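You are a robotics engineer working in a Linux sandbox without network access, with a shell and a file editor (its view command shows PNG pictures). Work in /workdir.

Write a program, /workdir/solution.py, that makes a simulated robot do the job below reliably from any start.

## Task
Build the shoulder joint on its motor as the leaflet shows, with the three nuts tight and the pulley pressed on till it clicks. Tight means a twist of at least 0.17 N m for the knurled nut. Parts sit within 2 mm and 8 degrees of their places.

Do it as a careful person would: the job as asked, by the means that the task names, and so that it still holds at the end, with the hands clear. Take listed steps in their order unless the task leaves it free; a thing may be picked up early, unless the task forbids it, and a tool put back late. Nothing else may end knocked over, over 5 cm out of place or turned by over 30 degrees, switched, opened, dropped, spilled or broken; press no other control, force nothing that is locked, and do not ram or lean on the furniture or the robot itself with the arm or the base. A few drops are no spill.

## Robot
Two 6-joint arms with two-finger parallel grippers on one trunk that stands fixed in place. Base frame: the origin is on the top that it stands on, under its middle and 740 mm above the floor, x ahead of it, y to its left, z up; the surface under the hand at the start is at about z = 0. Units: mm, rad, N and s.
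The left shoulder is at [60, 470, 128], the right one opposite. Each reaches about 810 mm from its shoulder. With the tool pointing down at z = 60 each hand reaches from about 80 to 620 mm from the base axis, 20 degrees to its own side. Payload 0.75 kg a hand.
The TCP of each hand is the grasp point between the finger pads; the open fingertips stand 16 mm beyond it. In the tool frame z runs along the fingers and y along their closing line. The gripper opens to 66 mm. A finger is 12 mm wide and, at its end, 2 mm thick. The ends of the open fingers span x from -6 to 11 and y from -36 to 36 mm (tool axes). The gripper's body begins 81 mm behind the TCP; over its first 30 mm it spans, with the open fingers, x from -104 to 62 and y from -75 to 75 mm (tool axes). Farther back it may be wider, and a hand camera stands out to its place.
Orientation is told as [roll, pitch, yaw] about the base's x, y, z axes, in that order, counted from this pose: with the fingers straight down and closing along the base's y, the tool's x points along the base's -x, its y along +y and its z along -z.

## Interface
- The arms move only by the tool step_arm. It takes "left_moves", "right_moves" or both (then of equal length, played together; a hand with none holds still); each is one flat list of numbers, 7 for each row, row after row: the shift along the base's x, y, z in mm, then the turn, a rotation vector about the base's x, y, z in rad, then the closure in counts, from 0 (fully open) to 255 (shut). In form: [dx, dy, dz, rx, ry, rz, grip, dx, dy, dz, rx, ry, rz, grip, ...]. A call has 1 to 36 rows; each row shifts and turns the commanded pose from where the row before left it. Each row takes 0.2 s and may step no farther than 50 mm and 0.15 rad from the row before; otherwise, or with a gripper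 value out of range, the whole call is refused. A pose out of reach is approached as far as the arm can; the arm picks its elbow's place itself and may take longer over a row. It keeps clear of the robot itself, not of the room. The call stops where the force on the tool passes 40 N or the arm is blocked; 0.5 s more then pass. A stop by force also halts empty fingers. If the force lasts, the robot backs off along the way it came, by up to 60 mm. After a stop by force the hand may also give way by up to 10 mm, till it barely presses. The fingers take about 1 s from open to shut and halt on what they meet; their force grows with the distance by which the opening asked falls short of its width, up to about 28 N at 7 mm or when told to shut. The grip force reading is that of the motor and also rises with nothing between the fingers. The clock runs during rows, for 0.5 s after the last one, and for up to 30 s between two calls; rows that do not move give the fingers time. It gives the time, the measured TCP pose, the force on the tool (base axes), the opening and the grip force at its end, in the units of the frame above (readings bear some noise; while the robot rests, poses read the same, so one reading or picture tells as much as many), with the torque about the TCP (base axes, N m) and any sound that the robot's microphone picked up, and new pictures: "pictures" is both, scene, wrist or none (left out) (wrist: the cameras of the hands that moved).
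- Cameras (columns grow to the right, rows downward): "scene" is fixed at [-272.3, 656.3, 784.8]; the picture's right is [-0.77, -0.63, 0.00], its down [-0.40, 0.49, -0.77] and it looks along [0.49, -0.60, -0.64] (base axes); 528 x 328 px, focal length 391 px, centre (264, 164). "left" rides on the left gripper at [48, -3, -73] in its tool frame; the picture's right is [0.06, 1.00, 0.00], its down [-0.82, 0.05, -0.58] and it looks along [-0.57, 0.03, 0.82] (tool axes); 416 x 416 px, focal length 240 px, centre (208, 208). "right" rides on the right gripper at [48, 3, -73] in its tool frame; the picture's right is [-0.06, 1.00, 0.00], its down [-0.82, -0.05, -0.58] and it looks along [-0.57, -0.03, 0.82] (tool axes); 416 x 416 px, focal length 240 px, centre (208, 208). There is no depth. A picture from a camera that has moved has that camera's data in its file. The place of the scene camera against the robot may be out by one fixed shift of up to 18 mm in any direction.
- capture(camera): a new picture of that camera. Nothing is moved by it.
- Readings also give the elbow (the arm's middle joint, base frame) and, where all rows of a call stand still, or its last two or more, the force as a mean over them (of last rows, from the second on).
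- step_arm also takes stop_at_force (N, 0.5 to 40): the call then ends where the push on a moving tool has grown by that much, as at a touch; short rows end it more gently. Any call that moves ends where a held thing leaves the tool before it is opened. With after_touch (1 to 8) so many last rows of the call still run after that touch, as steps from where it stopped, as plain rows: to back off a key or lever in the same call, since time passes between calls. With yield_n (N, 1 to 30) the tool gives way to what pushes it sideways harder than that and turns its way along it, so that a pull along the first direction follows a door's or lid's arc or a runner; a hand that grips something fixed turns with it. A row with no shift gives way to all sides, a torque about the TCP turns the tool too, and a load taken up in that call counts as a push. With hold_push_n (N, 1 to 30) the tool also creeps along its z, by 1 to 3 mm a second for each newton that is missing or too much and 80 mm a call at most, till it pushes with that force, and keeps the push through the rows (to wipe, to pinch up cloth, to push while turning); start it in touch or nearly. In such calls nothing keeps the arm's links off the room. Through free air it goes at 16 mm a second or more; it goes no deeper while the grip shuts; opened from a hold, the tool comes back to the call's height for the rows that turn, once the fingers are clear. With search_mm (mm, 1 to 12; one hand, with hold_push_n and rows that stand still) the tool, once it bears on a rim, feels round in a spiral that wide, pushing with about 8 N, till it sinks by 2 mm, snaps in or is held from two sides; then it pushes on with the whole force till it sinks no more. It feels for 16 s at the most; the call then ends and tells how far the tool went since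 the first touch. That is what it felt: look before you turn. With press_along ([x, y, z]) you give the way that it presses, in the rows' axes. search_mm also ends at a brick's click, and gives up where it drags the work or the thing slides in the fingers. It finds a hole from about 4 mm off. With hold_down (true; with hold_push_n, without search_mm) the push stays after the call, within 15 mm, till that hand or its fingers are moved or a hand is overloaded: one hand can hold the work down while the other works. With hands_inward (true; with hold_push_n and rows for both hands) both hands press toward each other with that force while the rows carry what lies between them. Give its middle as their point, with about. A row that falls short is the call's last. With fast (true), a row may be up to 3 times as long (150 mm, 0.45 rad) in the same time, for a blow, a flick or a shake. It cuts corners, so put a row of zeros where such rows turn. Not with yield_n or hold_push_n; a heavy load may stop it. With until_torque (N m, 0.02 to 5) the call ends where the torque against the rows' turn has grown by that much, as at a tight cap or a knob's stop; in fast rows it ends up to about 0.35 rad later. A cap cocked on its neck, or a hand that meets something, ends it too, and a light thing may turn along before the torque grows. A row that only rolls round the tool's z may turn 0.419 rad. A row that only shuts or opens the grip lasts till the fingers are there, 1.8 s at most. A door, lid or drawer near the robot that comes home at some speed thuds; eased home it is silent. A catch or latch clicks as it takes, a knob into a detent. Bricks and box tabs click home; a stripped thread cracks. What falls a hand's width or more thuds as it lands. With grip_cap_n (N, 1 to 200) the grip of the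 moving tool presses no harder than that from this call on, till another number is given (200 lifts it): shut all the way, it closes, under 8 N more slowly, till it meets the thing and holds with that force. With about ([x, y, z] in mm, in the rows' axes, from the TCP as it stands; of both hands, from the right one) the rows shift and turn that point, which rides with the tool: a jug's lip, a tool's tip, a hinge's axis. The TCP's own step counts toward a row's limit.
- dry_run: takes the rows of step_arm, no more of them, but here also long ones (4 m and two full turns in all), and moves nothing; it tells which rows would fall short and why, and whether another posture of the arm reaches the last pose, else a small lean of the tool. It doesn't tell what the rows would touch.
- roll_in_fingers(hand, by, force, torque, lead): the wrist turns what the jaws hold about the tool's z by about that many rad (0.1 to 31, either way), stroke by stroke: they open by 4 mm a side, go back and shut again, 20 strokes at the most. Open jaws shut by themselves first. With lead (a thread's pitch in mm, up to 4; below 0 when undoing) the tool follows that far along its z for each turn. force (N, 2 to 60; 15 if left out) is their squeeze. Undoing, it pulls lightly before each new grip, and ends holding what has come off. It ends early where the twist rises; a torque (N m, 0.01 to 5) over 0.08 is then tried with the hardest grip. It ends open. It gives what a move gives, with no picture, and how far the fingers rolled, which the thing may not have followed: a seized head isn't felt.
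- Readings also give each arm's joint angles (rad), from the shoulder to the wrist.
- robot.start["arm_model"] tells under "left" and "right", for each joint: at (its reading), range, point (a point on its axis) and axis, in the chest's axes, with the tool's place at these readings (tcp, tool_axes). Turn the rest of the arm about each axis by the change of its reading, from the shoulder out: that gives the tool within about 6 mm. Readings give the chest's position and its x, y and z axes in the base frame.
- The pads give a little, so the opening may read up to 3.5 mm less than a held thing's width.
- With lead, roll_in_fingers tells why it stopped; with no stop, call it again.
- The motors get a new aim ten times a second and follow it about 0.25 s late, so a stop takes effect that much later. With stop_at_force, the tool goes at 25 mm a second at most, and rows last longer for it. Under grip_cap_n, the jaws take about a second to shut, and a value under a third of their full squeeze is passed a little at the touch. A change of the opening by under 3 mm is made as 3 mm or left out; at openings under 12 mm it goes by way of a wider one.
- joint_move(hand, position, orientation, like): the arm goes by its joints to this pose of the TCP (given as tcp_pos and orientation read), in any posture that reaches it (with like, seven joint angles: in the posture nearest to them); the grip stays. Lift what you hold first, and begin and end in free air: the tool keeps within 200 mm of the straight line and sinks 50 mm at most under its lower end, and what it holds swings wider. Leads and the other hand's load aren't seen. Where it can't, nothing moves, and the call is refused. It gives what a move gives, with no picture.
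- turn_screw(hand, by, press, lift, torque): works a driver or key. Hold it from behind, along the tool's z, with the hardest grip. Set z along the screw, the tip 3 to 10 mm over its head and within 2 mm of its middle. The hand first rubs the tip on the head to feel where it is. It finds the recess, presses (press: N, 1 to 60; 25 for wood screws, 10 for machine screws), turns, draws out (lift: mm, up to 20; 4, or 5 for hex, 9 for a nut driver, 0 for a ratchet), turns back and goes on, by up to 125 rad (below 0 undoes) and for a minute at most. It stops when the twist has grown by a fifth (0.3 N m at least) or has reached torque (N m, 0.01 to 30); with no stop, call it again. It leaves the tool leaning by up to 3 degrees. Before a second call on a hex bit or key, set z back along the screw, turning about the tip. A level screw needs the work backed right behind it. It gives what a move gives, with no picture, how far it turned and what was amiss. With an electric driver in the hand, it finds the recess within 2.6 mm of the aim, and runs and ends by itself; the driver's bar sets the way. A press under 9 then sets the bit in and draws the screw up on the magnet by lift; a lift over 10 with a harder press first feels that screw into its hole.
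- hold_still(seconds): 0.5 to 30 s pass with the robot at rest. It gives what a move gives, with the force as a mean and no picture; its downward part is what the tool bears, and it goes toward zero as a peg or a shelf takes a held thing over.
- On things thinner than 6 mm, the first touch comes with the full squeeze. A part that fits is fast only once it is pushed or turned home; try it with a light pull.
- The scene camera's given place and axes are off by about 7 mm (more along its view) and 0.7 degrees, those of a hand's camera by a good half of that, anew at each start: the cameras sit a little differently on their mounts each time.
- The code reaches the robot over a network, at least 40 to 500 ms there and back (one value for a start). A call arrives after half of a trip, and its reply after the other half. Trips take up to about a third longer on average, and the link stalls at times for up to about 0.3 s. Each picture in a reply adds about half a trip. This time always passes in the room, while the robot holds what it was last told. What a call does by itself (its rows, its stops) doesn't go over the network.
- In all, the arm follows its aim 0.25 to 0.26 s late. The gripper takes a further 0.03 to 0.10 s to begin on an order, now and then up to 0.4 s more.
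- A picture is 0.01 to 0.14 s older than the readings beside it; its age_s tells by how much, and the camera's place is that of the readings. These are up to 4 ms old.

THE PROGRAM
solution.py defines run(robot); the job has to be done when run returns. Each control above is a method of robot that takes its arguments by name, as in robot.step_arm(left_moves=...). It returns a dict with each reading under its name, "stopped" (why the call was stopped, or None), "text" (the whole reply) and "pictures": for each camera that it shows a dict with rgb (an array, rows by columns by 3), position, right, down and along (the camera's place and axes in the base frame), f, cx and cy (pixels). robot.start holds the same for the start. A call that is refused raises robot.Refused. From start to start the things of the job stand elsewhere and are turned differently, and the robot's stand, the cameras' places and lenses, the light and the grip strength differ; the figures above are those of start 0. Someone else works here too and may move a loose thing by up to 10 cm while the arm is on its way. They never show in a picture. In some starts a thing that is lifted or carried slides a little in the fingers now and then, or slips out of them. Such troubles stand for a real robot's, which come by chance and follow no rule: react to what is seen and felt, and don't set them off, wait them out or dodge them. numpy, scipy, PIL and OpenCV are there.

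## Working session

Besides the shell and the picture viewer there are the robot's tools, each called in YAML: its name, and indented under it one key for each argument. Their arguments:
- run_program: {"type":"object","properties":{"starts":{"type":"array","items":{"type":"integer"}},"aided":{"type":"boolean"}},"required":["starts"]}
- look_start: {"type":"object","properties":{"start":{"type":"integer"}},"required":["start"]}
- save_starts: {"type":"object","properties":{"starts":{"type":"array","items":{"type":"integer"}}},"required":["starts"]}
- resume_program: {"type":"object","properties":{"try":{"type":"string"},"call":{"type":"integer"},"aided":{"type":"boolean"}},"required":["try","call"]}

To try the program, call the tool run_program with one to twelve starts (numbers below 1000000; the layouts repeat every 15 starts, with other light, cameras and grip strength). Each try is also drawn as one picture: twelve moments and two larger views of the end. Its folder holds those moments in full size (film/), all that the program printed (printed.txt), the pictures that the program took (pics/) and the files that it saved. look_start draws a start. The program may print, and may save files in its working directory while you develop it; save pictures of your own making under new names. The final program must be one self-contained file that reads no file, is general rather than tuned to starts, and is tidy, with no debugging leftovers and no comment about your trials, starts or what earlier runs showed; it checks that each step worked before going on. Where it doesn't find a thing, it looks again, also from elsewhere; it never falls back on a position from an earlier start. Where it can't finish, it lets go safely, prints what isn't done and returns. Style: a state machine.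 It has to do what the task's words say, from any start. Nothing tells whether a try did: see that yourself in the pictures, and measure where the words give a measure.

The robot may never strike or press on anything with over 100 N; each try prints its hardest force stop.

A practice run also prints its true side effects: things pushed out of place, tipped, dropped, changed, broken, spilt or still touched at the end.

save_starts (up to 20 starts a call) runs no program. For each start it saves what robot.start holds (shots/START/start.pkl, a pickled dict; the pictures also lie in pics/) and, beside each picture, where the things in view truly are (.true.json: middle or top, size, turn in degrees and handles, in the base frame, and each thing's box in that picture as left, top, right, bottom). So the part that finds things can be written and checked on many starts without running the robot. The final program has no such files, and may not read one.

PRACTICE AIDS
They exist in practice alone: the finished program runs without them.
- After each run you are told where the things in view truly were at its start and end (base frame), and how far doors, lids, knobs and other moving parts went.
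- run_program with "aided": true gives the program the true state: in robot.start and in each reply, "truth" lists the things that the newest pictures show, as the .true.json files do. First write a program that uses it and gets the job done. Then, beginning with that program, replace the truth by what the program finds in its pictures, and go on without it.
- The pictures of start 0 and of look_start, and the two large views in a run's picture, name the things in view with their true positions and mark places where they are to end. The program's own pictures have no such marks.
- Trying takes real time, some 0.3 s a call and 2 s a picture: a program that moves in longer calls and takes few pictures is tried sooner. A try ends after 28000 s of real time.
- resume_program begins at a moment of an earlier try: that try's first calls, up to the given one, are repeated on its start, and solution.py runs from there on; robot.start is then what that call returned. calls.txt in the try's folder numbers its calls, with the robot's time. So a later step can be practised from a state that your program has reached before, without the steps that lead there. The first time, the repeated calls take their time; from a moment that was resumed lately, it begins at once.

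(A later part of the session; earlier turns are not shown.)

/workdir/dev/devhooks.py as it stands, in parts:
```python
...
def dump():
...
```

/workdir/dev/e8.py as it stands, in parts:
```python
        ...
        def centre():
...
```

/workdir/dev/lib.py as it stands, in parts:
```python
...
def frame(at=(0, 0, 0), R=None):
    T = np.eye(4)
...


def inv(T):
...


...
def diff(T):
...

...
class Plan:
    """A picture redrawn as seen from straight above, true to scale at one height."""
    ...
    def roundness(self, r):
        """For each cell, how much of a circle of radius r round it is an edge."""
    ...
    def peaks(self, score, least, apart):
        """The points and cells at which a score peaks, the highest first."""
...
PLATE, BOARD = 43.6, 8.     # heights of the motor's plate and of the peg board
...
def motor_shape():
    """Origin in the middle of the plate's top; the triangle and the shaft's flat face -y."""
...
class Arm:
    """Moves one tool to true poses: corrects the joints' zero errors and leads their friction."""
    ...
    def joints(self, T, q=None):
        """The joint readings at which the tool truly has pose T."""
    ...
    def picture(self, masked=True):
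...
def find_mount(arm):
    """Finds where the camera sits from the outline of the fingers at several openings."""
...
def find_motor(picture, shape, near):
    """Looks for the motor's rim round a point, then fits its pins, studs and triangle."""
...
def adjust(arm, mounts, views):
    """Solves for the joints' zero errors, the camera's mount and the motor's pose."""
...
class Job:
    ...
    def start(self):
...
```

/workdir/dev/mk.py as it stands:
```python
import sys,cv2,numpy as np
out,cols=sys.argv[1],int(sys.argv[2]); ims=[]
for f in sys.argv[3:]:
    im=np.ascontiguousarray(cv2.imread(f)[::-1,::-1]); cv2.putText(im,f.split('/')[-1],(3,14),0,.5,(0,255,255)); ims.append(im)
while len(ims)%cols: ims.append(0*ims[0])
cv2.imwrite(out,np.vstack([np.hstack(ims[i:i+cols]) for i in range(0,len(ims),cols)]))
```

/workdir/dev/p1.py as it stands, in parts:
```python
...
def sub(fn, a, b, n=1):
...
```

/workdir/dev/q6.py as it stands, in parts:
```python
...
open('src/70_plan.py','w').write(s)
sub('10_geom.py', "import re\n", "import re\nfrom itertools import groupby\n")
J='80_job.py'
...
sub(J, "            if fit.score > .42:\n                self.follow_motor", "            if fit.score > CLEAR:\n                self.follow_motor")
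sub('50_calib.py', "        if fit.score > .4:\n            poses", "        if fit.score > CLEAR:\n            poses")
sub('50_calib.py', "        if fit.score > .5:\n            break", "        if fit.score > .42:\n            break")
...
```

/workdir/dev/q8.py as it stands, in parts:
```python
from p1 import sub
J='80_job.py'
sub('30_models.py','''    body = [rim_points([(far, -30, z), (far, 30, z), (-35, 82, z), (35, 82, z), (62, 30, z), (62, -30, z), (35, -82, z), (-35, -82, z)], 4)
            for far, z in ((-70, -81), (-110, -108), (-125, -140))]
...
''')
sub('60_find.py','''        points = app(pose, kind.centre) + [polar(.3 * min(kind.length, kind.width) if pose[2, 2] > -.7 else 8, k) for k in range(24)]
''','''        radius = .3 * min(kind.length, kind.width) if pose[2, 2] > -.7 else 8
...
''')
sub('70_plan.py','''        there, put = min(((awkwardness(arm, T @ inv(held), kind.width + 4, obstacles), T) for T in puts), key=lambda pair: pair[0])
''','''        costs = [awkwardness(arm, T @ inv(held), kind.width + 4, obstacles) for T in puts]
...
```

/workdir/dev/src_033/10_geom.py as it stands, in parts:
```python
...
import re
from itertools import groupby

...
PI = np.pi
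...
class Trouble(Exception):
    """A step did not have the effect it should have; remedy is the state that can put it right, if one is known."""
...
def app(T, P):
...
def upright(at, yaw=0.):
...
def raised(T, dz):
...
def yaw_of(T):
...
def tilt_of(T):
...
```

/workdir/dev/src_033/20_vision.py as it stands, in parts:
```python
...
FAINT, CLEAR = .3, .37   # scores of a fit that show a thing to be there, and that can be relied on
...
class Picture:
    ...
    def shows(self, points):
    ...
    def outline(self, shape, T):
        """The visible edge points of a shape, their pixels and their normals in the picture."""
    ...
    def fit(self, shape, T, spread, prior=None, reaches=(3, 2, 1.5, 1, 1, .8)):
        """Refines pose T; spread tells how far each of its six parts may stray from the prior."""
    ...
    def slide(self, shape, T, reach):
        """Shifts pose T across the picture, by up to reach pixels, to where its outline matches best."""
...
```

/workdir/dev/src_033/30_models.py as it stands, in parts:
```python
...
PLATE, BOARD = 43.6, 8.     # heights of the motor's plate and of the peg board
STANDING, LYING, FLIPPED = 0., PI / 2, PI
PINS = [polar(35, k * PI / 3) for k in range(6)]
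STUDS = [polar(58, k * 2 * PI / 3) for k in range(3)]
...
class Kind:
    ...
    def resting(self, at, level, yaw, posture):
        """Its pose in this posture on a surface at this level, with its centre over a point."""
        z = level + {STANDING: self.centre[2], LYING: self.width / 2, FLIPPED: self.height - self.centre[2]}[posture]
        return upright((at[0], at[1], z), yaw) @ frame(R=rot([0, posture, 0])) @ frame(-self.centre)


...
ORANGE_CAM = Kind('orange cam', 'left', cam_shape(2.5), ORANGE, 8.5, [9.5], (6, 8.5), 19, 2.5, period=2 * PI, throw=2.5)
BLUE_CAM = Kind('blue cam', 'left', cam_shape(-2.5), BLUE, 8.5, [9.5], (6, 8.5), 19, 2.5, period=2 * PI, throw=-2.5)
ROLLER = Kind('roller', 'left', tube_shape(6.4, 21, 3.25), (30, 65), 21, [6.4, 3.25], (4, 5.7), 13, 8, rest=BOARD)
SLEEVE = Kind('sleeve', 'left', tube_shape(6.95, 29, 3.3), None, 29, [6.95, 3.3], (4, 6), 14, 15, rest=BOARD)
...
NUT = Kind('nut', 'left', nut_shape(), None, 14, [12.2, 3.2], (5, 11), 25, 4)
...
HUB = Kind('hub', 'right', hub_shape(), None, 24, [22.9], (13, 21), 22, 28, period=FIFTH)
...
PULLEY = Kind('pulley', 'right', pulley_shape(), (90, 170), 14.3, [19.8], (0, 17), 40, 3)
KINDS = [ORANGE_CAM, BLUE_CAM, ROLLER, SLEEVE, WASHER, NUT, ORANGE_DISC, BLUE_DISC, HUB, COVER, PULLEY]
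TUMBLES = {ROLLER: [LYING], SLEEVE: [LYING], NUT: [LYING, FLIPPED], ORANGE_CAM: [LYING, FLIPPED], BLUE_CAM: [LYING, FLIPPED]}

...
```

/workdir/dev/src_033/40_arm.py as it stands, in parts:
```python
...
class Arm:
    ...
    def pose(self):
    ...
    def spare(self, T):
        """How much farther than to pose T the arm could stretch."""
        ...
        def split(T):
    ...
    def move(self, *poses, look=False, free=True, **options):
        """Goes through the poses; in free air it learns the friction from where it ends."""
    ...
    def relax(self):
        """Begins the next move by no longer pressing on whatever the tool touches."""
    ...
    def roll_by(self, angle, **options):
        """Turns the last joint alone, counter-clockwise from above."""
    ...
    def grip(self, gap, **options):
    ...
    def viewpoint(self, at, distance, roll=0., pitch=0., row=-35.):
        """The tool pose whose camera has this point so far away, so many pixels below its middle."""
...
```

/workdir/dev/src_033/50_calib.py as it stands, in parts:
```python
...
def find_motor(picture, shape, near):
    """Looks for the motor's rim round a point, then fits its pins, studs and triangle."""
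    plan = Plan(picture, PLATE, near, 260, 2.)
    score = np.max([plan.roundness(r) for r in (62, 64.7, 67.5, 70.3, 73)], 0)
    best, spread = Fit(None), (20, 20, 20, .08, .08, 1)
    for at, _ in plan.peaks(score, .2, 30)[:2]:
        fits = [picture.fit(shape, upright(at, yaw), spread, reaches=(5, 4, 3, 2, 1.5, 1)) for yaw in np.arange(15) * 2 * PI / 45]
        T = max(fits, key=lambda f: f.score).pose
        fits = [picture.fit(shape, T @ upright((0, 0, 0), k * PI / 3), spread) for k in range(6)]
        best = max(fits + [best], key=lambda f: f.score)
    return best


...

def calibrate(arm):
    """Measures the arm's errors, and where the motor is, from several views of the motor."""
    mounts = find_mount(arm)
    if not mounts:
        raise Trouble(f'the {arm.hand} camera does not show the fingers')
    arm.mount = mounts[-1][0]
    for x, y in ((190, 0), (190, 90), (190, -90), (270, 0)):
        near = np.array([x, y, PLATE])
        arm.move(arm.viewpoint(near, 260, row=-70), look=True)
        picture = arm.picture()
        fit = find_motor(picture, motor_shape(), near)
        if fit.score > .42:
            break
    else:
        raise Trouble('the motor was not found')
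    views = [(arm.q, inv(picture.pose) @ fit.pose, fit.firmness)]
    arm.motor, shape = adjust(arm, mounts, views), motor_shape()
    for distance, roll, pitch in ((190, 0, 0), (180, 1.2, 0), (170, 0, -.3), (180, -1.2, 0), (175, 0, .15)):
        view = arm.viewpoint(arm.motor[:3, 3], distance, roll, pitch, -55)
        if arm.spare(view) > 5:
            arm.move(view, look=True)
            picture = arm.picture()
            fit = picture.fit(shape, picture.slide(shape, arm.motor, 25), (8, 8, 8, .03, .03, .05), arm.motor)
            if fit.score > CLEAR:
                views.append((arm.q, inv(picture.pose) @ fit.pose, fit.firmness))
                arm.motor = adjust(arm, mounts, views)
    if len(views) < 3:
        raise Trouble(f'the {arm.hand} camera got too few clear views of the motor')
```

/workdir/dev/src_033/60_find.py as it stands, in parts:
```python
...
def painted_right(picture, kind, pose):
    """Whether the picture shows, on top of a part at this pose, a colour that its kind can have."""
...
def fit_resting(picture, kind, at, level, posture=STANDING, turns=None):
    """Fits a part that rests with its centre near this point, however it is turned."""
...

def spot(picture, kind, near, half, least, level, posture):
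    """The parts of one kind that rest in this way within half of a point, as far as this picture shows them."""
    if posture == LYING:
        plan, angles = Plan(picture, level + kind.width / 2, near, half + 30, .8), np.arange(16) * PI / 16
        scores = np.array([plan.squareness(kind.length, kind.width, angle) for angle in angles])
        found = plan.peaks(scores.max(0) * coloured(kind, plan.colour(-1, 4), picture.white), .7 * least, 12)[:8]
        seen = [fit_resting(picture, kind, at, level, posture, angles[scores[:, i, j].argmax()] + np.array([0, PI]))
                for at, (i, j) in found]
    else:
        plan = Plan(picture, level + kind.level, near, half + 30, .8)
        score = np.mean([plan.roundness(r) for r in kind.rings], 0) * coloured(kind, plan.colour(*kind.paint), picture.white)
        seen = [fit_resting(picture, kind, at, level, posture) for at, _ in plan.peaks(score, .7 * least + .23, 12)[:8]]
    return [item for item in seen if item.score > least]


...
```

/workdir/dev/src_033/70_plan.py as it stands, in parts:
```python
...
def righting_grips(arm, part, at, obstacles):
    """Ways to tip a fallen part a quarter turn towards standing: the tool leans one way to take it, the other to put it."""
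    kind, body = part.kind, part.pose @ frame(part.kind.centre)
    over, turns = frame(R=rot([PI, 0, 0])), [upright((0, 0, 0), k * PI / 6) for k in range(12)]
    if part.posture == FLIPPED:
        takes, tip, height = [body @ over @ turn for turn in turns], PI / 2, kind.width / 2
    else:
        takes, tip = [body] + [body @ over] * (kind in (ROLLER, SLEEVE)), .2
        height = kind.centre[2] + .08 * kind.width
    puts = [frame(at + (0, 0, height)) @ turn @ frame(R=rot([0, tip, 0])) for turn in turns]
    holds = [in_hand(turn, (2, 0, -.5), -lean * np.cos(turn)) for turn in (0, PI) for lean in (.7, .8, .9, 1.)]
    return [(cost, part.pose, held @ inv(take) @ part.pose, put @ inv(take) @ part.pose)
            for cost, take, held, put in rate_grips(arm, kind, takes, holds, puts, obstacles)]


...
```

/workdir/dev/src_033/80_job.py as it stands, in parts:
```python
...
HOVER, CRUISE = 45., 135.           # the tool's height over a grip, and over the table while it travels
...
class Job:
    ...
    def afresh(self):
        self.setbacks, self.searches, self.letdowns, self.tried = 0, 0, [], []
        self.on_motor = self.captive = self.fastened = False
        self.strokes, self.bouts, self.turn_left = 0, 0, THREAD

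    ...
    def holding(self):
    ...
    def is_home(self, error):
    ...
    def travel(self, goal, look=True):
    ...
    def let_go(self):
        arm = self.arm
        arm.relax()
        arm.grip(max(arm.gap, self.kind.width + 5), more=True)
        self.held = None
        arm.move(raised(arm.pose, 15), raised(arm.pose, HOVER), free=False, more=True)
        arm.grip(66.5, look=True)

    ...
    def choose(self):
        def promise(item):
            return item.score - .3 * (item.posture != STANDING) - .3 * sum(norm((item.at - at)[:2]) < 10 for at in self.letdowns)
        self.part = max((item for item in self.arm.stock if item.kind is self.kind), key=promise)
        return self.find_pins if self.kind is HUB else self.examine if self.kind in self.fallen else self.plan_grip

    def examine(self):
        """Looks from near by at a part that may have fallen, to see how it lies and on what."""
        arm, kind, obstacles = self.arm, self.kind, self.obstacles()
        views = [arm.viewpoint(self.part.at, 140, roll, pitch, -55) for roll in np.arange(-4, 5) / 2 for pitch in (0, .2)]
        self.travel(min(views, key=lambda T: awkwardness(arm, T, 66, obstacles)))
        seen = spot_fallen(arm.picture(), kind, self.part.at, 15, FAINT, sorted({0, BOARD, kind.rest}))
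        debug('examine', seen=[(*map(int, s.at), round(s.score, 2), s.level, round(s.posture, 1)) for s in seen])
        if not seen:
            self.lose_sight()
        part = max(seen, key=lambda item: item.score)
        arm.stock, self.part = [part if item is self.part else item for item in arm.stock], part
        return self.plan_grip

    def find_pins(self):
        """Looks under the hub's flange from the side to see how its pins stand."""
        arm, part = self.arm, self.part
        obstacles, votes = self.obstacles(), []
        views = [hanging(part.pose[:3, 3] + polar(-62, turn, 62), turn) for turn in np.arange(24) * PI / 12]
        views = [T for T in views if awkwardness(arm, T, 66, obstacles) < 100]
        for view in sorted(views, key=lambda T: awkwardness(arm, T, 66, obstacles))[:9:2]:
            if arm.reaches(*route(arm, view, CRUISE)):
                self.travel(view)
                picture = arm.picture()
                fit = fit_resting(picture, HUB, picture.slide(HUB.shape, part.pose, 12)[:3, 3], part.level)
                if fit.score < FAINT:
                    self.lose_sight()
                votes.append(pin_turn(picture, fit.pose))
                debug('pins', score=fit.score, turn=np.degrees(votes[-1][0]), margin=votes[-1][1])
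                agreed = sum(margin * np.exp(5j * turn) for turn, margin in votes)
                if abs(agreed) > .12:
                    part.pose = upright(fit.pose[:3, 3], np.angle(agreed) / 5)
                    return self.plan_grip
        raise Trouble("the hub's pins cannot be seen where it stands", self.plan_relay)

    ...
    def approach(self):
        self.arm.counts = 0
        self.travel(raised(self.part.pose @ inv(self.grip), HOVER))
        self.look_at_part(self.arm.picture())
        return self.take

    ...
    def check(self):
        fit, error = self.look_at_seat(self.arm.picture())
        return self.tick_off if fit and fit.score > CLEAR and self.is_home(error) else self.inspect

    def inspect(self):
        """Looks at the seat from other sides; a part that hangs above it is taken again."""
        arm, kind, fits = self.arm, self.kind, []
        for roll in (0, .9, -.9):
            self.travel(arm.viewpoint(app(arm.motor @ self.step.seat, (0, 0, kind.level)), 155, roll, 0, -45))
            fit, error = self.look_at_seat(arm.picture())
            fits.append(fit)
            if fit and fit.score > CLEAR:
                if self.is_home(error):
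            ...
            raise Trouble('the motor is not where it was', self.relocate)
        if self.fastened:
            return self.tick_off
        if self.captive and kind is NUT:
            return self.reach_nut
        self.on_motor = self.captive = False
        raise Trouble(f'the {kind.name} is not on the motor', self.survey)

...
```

View /tmp/p55.png

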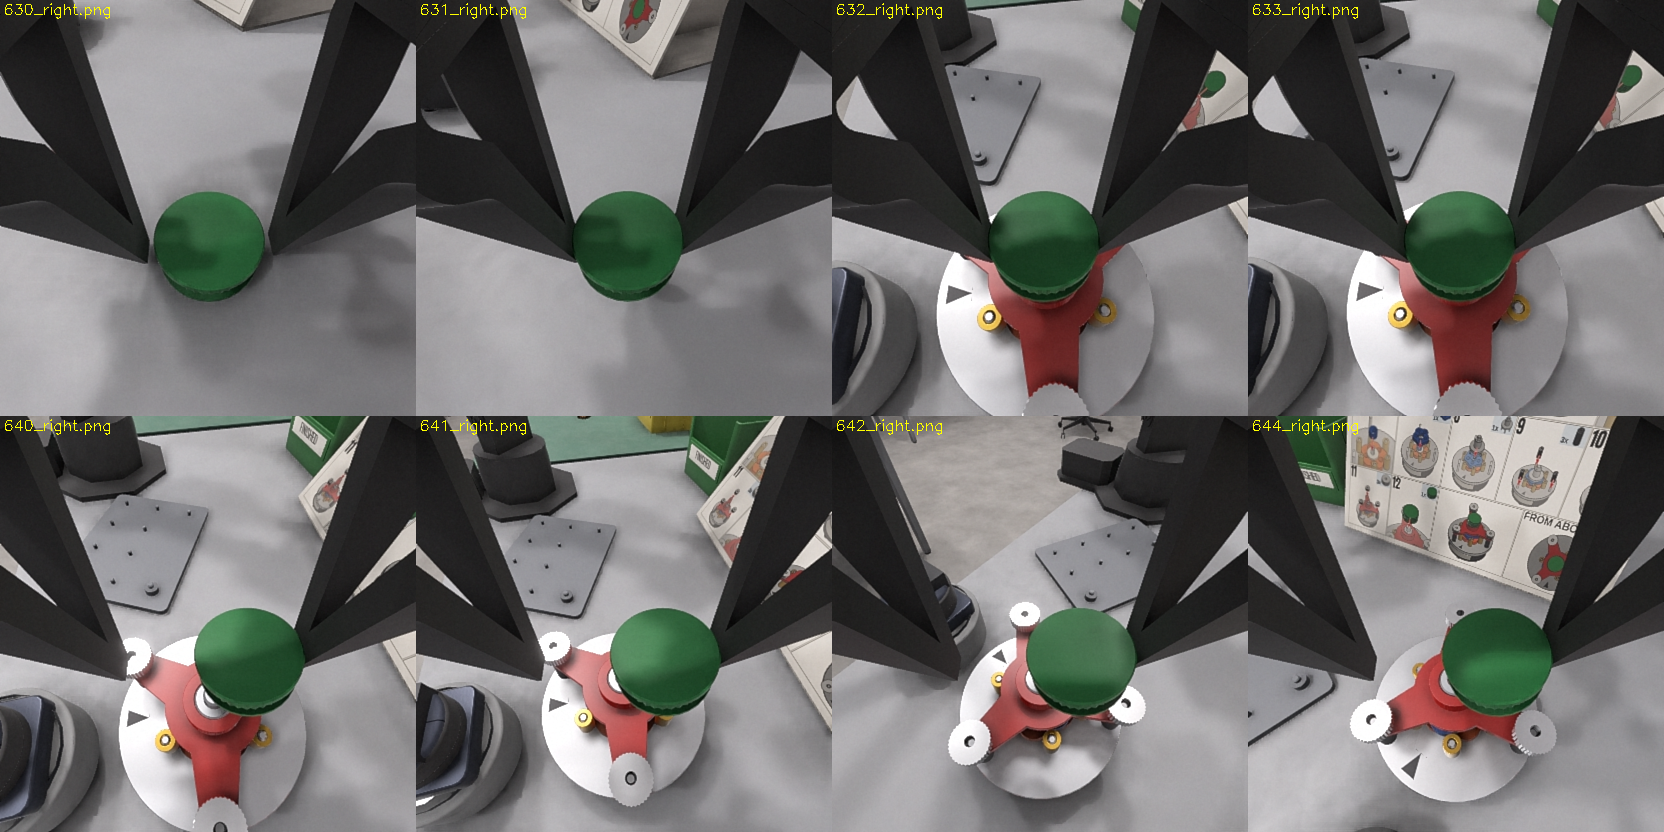

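View /tmp/p49.png

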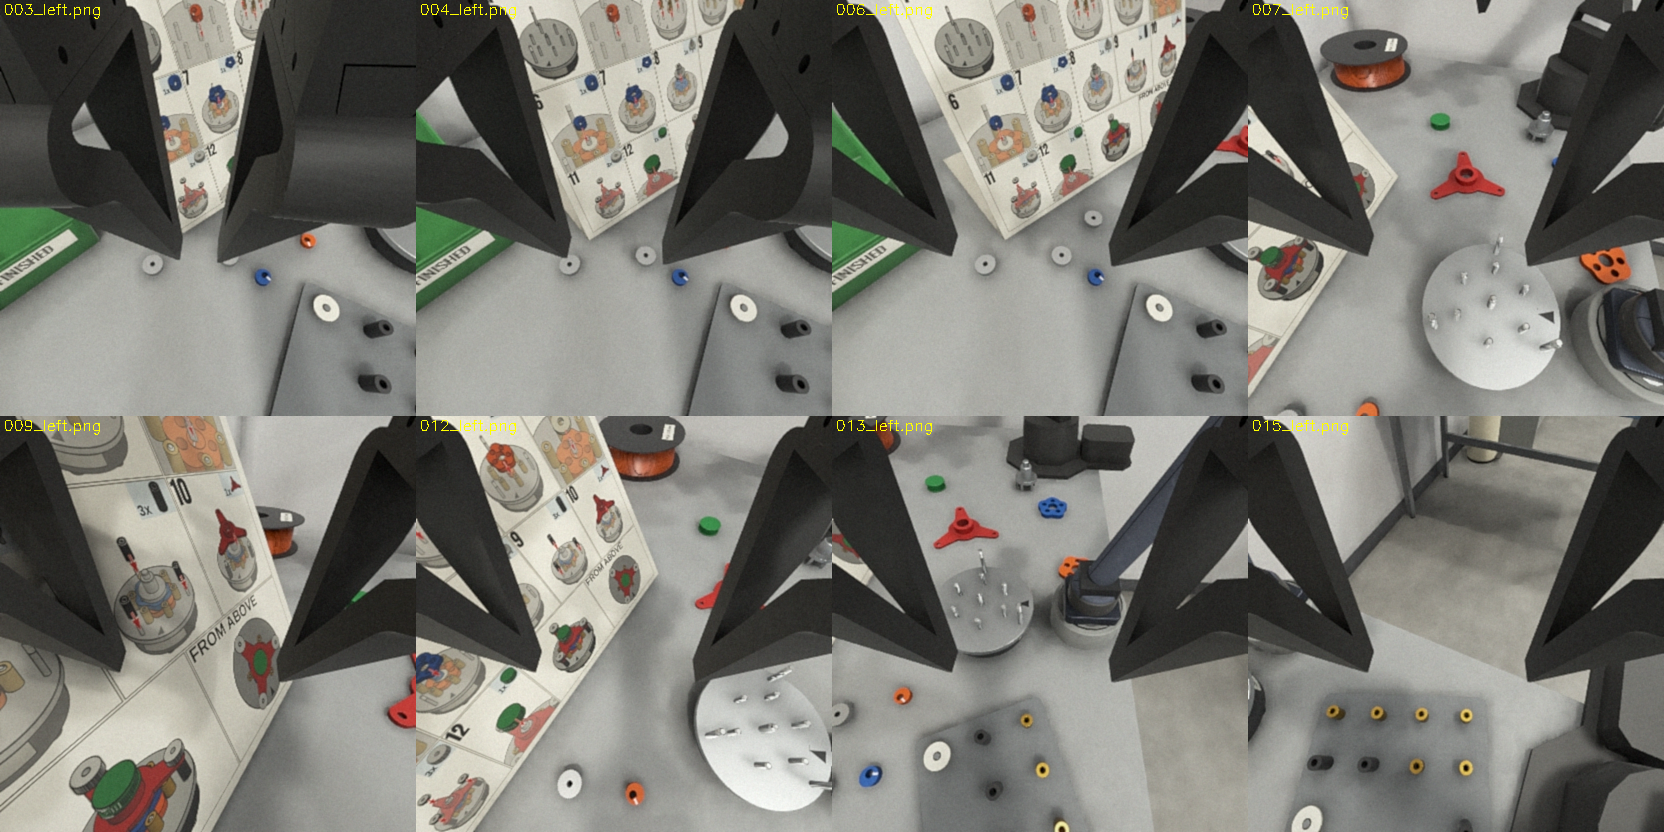

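```bash
cd /workdir/runs; python3 ../dev/mk.py /tmp/p54.png 4 034_start54/pics/{253,254,255,256,258,259,260,262}_right.png; grep -l "PRESS_TOP" */trace.txt | head -3; for d in 034_*; do echo -n "$d $(stat -c %y $d/printed.txt | cut -c12-19); "; done; cd ../dev; cat > c49.py <<'E'
from lib import *
import pickle,json
from PIL import Image
np.set_printoptions(precision=2,suppress=True,linewidth=200)
class R: pass
def armof(n,hand):
    r=R(); r.start=pickle.load(open(f'/workdir/shots/{n}/start.pkl','rb')); return Arm(r,hand)
def load(arm,d,k,gap):
    j=json.load(open(f'{d}/pics/{k:03d}_{arm.hand}.json')); j['rgb']=np.array(Image.open(f'{d}/pics/{k:03d}_{arm.hand}.png').convert('RGB'))
    cam=frame(j['position'],Rotation.from_matrix(np.transpose([j['right'],j['down'],j['along']])).as_matrix())
    arm.reading=cam@inv(arm.given_mount); z=arm.zero; arm.zero=0*z; arm.q=arm.joints(arm.reading); arm.zero=z; arm.gap=gap; arm.reply={'pictures':{arm.hand:j}}
if __name__=='__main__':
    arm=armof(49,'left'); d='/workdir/runs/034_start49'; seq=iter([(3,16),(4,40),(6,66)])
    arm.grip=lambda gap,**k: load(arm,d,*next(seq))
    m=find_mount(arm); print(len(m),[diff(inv(arm.given_mount)@T) for T,_ in m]); arm.mount=m[-1][0]
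    load(arm,d,7,66); p=arm.picture(); near=np.array([190,0,PLATE])
    plan=Plan(p,PLATE,near,260,2.); sc=np.max([plan.roundness(r) for r in (62,64.7,67.5,70.3,73)],0)
    print([(a,round(float(sc[c]),2)) for a,c in plan.peaks(sc,.2,30)[:5]])
    f=find_motor(p,motor_shape(),near); print(f.score,diff(f.pose))
    print(diff(adjust(arm,m,[(arm.q,inv(p.pose)@f.pose,f.firmness)])),arm.zero)
E
python3 c49.py
```

```text
034_start45 19:38:49; 034_start46 20:08:39; 034_start47 20:09:50; 034_start48 19:46:41; 034_start49 18:40:46; 034_start50 20:12:20; 034_start51 20:09:28; 034_start52 20:04:09; 034_start54 19:00:54; 034_start55 20:18:52; 034_start57 20:03:04; 034_start59 20:07:03; 3 [array([-3.82,  4.04, -7.99,  0.  ,  0.  , -0.  ]), array([-3.86,  3.28, -4.38,  0.  ,  0.  , -0.  ]), array([-3.86,  3.01, -3.51,  0.  ,  0.  , -0.  ])]
[(array([148. ,  16. ,  43.6]), 0.62), (array([390. , -42. ,  43.6]), 0.24), (array([-14. ,  -6. ,  43.6]), 0.22), (array([374. ,  74. ,  43.6]), 0.22), (array([248. , 122. ,  43.6]), 0.22)]
0.6053949620468446 [147.72  14.63  40.05   0.03   0.01  -1.43]
[144.3    6.43  43.6    0.     0.    -1.43] [-0.   -0.   -0.    0.01 -0.02  0.  ]
```

View /tmp/p54.png

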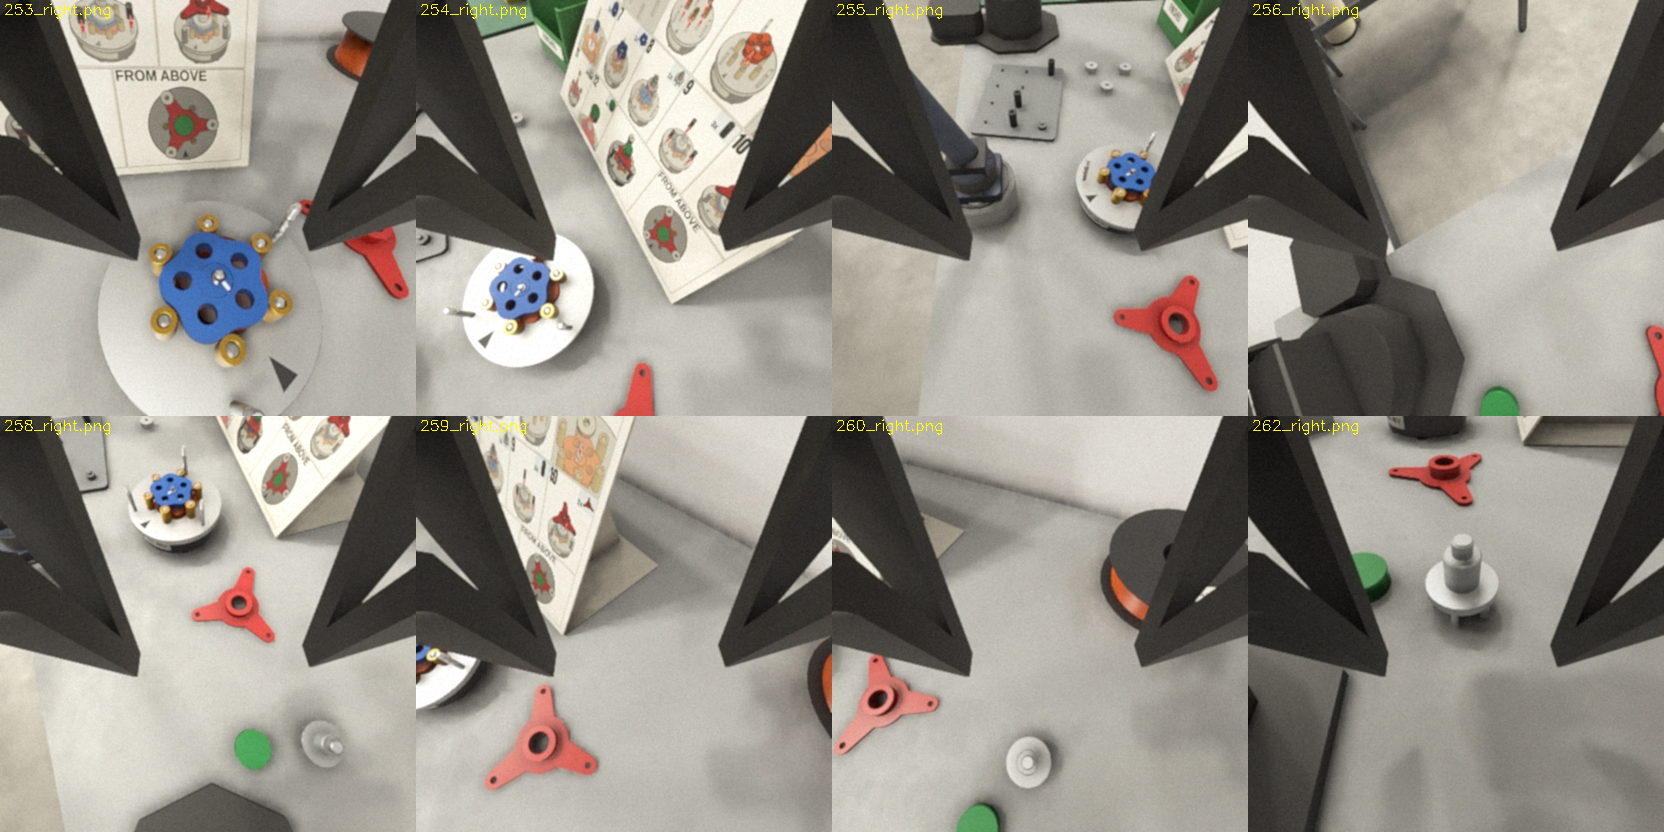

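```bash
cd /workdir/runs; a=$(ls 034_start50/pics | grep png | awk -F_ '$1>225 && $1<275' | tr '\n' ' '); echo $a; grep -n " 5[4-9][0-9]\.\| 6[0-2][0-9]\." 034_start50/calls.txt | cut -d: -f2 | tr '\n' ';'; python3 ../dev/mk.py /tmp/p54.png 4 034_start54/pics/{264,267,268,269,272,273,274,276}_right.png; cd ../dev; cat >> c49.py <<'E'
    shape=motor_shape(); spread=(20,20,20,.08,.08,1)
    for at in ([148,16,43.6],[390,-42,43.6]):
        fits=[p.fit(shape,upright(at,yaw),spread,reaches=(5,4,3,2,1.5,1)) for yaw in np.arange(15)*2*PI/45]
        T=max(fits,key=lambda f:f.score).pose
        fits=[p.fit(shape,T@upright((0,0,0),k*PI/3),spread) for k in range(6)]
        print([(round(f.score,2),len(p.outline(shape,f.pose)[0])) for f in fits],len(shape.points))
    for k,h in ((264,'right'),(267,'right'),(268,'right')):
        a=armof(54,h); load(a,'/workdir/runs/034_start54',k,30); print(k,a.reading[:3,3],tilt_of(a.reading),a.q)
E
python3 c49.py | tail -5
```

```text
227_right.png 228_right.png 229_right.png 232_right.png 233_right.png 240_right.png 244_right.png 246_right.png 247_right.png 248_right.png 249_right.png 251_right.png 253_right.png 254_right.png 255_right.png 256_right.png 257_right.png 260_right.png 262_right.png 263_right.png 264_right.png 265_right.png 266_right.png 274_right.png
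195 541.9 s step_arm;196 546.0 s step_arm;197 549.3 s step_arm;198 550.7 s dry_run;199 558.6 s step_arm;200 561.7 s step_arm;201 565.0 s dry_run;202 572.7 s step_arm;203 575.8 s step_arm;204 578.7 s step_arm;205 583.1 s step_arm;206 584.1 s joint_move;207 588.2 s step_arm;208 593.8 s step_arm;209 600.6 s step_arm;210 607.5 s step_arm;211 613.2 s step_arm;212 618.7 s step_arm;213 621.4 s dry_run;214 627.9 s step_arm;215 628.9 s dry_run;[(0.56, 985), (0.48, 982), (0.56, 988), (0.48, 984), (0.61, 988), (0.49, 968)] 924
[(0.58, 206), (0.41, 292), (0.55, 218), (0.41, 290), (0.52, 242), (0.41, 293)] 924
264 [ 282.72 -408.58   61.7 ] 0.009179564677092581 [ 0.26 -0.25  2.43  0.01  0.96 -2.37]
267 [ 233.03 -374.18   88.36] 0.007329430126452537 [ 0.5  -0.43  2.47  0.    1.09 -0.07]
268 [ 232.6  -374.54   43.58] 0.012622235531706308 [ 0.5  -0.32  2.57  0.01  0.88 -0.09]
```

View /tmp/p54.png

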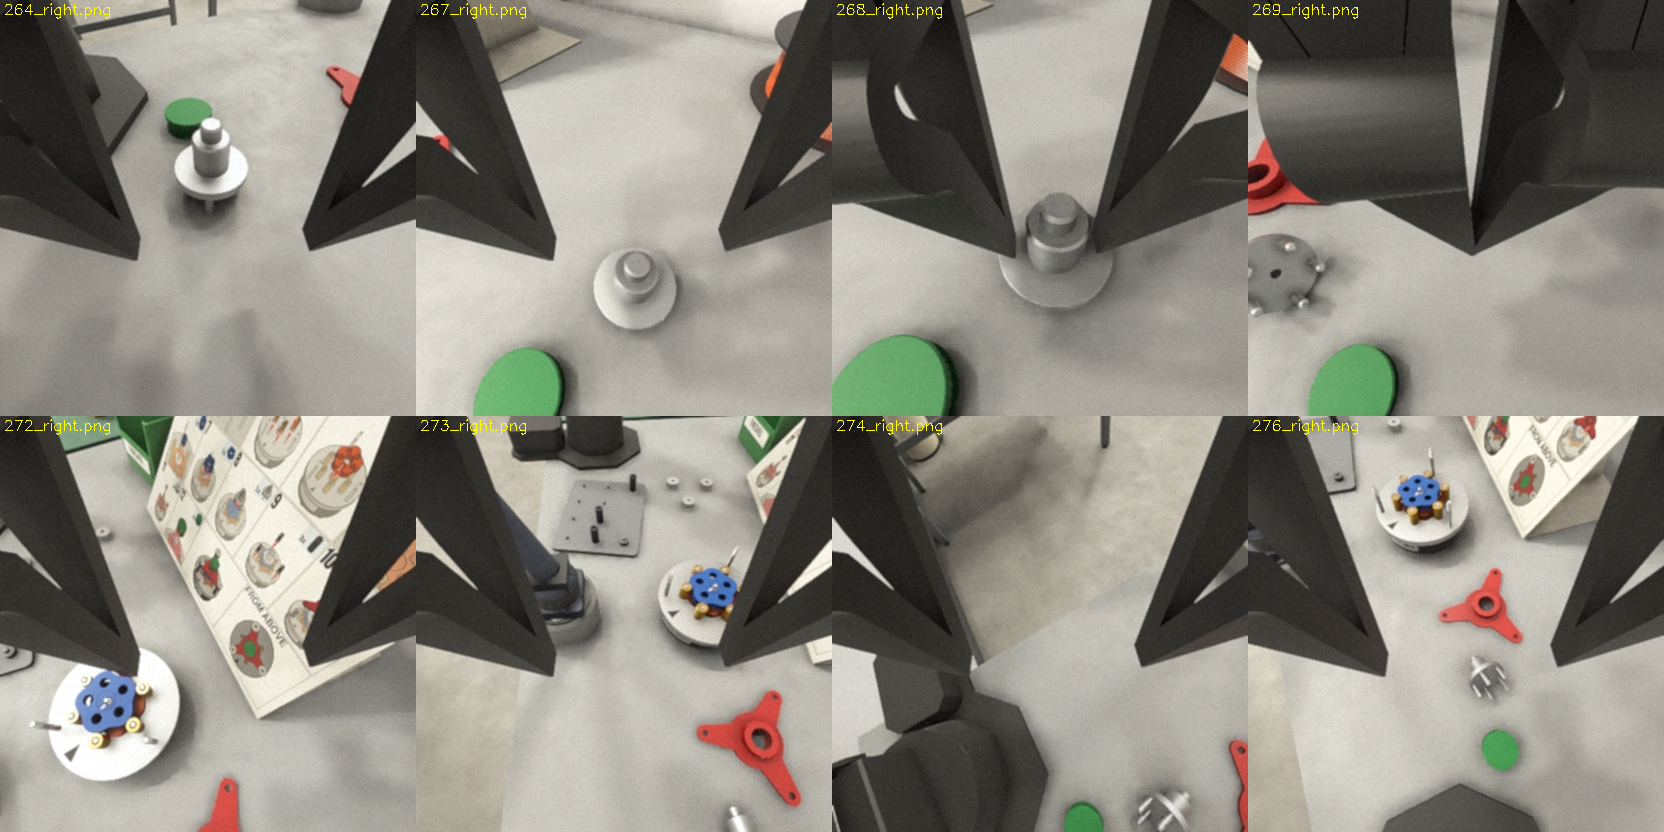

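```bash
cd /workdir/dev; cat > q9.py <<'E'
from p1 import sub
J='80_job.py'
# calibration
sub('50_calib.py','''    """Looks for the motor's rim round a point, then fits its pins, studs and triangle."""''','''    """Looks for the motor's rim round a point, then fits its pins, studs and triangle.

    A fit counts only if much of it is in view and it lies about level at the plate's height, unlike a drawing."""
    def likely(fit):
        in_view = picture.shows(app(fit.pose, shape.points)).mean()
        return in_view > .5 and abs(fit.pose[2, 3] - PLATE) < 35 and tilt_of(fit.pose) < .2''')
sub('50_calib.py',"best = max(fits + [best], key=lambda f: f.score)","best = max([best, *filter(likely, fits)], key=lambda f: f.score)")
s=open('src/50_calib.py').read(); s=s[:s.index('def calibrate(arm):')]+'''def view_motor(arm, mounts, near):
    """Finds the motor round a point and looks at it from several sides; gives its pose if enough views agree."""
    arm.zero, arm.mount, shape = np.zeros(6), mounts[-1][0], motor_shape()
    arm.move(arm.viewpoint(near, 260, row=-70), look=True)
    picture = arm.picture()
    fit = find_motor(picture, shape, near)
    if fit.score < .42:
        return None
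    views = [(arm.q, inv(picture.pose) @ fit.pose, fit.firmness)]
    motor = adjust(arm, mounts, views)
    for distance, roll, pitch in ((190, 0, 0), (180, 1.2, 0), (170, 0, -.3), (180, -1.2, 0), (175, 0, .15)):
        view = arm.viewpoint(motor[:3, 3], distance, roll, pitch, -55)
        if arm.spare(view) > 5:
            arm.move(view, look=True)
            picture = arm.picture()
            fit = picture.fit(shape, picture.slide(shape, motor, 25), (8, 8, 8, .03, .03, .05), motor)
            if fit.score > CLEAR:
                views.append((arm.q, inv(picture.pose) @ fit.pose, fit.firmness))
                motor = adjust(arm, mounts, views)
    return motor if len(views) > 2 else None


def calibrate(arm):
    """Measures the arm's errors, and where the motor is."""
    arm.zero, arm.mount = np.zeros(6), arm.given_mount
    mounts = find_mount(arm)
    if not mounts:
        raise Trouble(f'the {arm.hand} camera does not show the fingers')
    for x, y in ((190, 0), (190, 90), (190, -90), (270, 0)):
        arm.motor = view_motor(arm, mounts, np.array([x, y, PLATE]))
        if arm.motor is not None:
            return
    raise Trouble(f'the {arm.hand} camera got too few clear views of the motor')
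'''
open('src/50_calib.py','w').write(s)
# toppled hub
sub('30_models.py',"STANDING, LYING, FLIPPED = 0., PI / 2, PI\n","STANDING, LYING, TOPPLED, FLIPPED = 0., PI / 2, 2.1, PI     # a toppled hub rests on its flange's rim and its top\n")
sub('30_models.py','''        z = level + {STANDING: self.centre[2], LYING: self.width / 2, FLIPPED: self.height - self.centre[2]}[posture]
''','''        heights = {STANDING: self.centre[2], LYING: self.width / 2, TOPPLED: 20.8, FLIPPED: self.height - self.centre[2]}
        z = level + heights[posture]
''')
sub('30_models.py',"TUMBLES = {ROLLER: [LYING], SLEEVE: [LYING], NUT: [LYING, FLIPPED], ORANGE_CAM: [LYING, FLIPPED], BLUE_CAM: [LYING, FLIPPED]}",
"TUMBLES = {ROLLER: [LYING], SLEEVE: [LYING], HUB: [TOPPLED],\n           NUT: [LYING, FLIPPED], ORANGE_CAM: [LYING, FLIPPED], BLUE_CAM: [LYING, FLIPPED]}")
sub('60_find.py','''def spot(picture, kind, near, half, least, level, posture):''','''def comb(picture, kind, near, half, level, posture):
    """Tries a part's outline all round a point, turned every way; gives the best matches."""
    seen, steps = [], np.arange(-(half // 70), half // 70 + 1) * 70
    for x, y, turn in product(steps, steps, np.arange(16) * PI / 8):
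        T = kind.resting(near + (x, y, 0), level, turn, posture)
        if picture.shows(app(T, kind.shape.points)).any():
            at = app(picture.slide(kind.shape, T, 32), kind.centre)
            eye = picture.pose[:3, 3]
            at = eye + (at - eye) * (app(T, kind.centre) - eye)[2] / (at - eye)[2]
            item = fit_resting(picture, kind, at, level, posture, [turn])
            if picture.shows(app(item.pose, kind.shape.points)).mean() > .8 and painted_right(picture, kind, item.pose):
                seen.append(item)
    return sorted(seen, key=lambda item: -item.score)[:2]


def spot(picture, kind, near, half, least, level, posture):''')
sub('60_find.py','''    if posture == LYING:
''','''    if posture == TOPPLED:
        seen = comb(picture, kind, near, half, level, posture)
    elif posture == LYING:
''')
sub('10_geom.py','from itertools import groupby','from itertools import groupby, product')
sub('70_plan.py','''    """Ways to tip a fallen part a quarter turn towards standing: the tool leans one way to take it, the other to put it."""
    kind, body = part.kind, part.pose @ frame(part.kind.centre)
''','''    """Ways to tip a fallen part about a quarter turn upwards: the tool leans one way to take it, the other to put it."""
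    kind, body, leans = part.kind, part.pose @ frame(part.kind.centre), (.7, .8, .9, 1.)
''')
sub('70_plan.py','''    else:
        takes, tip = [body] + [body @ over] * (kind in (ROLLER, SLEEVE)), .2
''','''    elif part.posture == TOPPLED:
        takes, tip, height, leans = [part.pose @ frame((0, 0, 35.5))], .36, 40, (1.15, 1.22, 1.29, 1.36)
    else:
        takes, tip = [body] + [body @ over] * (kind in (ROLLER, SLEEVE)), .2
''')
sub('70_plan.py',"for lean in (.7, .8, .9, 1.)]","for lean in leans]")
sub(J,'''        return self.find_pins if self.kind is HUB else self.examine if self.kind in self.fallen else self.plan_grip
''','''        if self.kind is HUB and self.part.posture == STANDING:
            return self.find_pins
        return self.examine if self.kind in self.fallen else self.plan_grip
''')
sub(J,'''for item in arm.stock], part
        return self.plan_grip''','''for item in arm.stock], part
        return self.find_pins if kind is HUB and part.posture == STANDING else self.plan_grip''')
sub(J,"picture.slide(HUB.shape, part.pose, 12)","picture.slide(HUB.shape, part.pose, 20)")
sub(J,'''        self.arm.counts = 0
        self.travel(raised(self.part.pose @ inv(self.grip), HOVER))
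''','''        """Brings the open fingers over the part; a toppled hub's flange overhangs, so they come at that from the side."""
        self.arm.counts, tool = 0, self.part.pose @ inv(self.grip)
        self.travel(tool @ frame((0, 0, -HOVER)) if self.part.posture == TOPPLED else raised(tool, HOVER))
''')
# a part that clings
sub(J,"self.on_motor = self.captive = self.fastened = False\n        self.strokes","self.on_motor = self.captive = self.fastened = self.clung = False\n        self.strokes")
sub(J,'''        arm = self.arm
        arm.relax()
        arm.grip(max(arm.gap, self.kind.width + 5), more=True)
''','''        """Opens and rises; a part that has clung to a finger before is first wrung off it."""
        arm, room = self.arm, 25 if self.kind is PULLEY and self.captive else 5
        arm.relax()
        arm.grip(max(arm.gap, self.kind.width + room), more=True)
        for turn in (.2, -.2) * self.clung:
            arm.roll_by(turn, more=True)
''')
sub(J,'''self.is_home(error) else self.inspect

''','''self.is_home(error) else self.feel_fingers

    def feel_fingers(self):
        """Shuts the fingers to feel whether the part has come up with one of them."""
        self.arm.grip(0)
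        self.held = self.grip
        if self.holding():
            self.captive, self.fastened, self.clung = False, False, True
            raise Trouble(f'the {self.kind.name} has clung to a finger', self.carry)
        self.held = None
        self.arm.grip(66.5)
        return self.inspect

''')
sub(J,'''        if self.fastened:
            return self.tick_off
        if self.captive and kind is NUT:
            return self.reach_nut
        self.on_motor = self.captive = False
''','''        if self.captive and kind is NUT:
            return self.tick_off if self.fastened else self.reach_nut
        self.on_motor = self.captive = self.fastened = False
''')
E
python3 q9.py && ./build.sh && ./clean.sh | tail -4; cat > c54.py <<'E'
from c49 import *
import sys,glob
d='/workdir/runs/034_start54'; arm=armof(54,'right')
ks=sorted(int(f.split('/')[-1][:3]) for f in glob.glob(d+'/pics/*right.png'))[1:]; it=iter(ks)
arm.grip=lambda gap,**k: load(arm,d,next(it),gap); arm.move=lambda *a,**k: load(arm,d,next(it),66)
calibrate(arm); print('motor',diff(arm.motor)); pickle.dump((arm.zero,arm.mount,arm.motor),open('/tmp/a54.pkl','wb'))
import time
for k in map(int,sys.argv[1:]):
    load(arm,d,k,66); p=arm.picture(); t=time.time(); ray=p.pose[:3,:3]@[0,-110/240,1]; at=p.pose[:3,3]-ray*p.pose[2,3]/ray[2]
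    print(k,[(s.at.round(),round(s.score,2),round(yaw_of(s.pose),2)) for s in comb(p,HUB,at,210,4,TOPPLED)],'%.1fs'%(time.time()-t))
E
(timeout 100 python3 c54.py 276 277 > /tmp/a.txt 2>&1 & timeout 100 python3 c54.py 274 272 > /tmp/b.txt 2>&1; wait); cat /tmp/a.txt /tmp/b.txt
```

```text
unused globals ['run']
uncalled run
attrs never read set()
lines 1787 longest 130
motor [197.39 -16.13  43.6    0.     0.    -1.24]
276 [(array([330., -46.,  25.]), 0.4, np.float64(3.02)), (array([ 176., -280.,   25.]), 0.39, np.float64(-1.3))] 47.9s
277 [(array([434.,   6.,  25.]), 0.45, np.float64(2.33)), (array([447.,  12.,  25.]), 0.42, np.float64(0.97))] 46.0s
motor [197.39 -16.13  43.6    0.     0.    -1.24]
274 [(array([ -49., -506.,   24.]), 0.29, np.float64(-1.72)), (array([ -48., -505.,   25.]), 0.28, np.float64(-1.71))] 49.8s
272 [(array([373.,  80.,  25.]), 0.44, np.float64(0.15)), (array([373.,  80.,  24.]), 0.44, np.float64(0.15))] 38.2s
```

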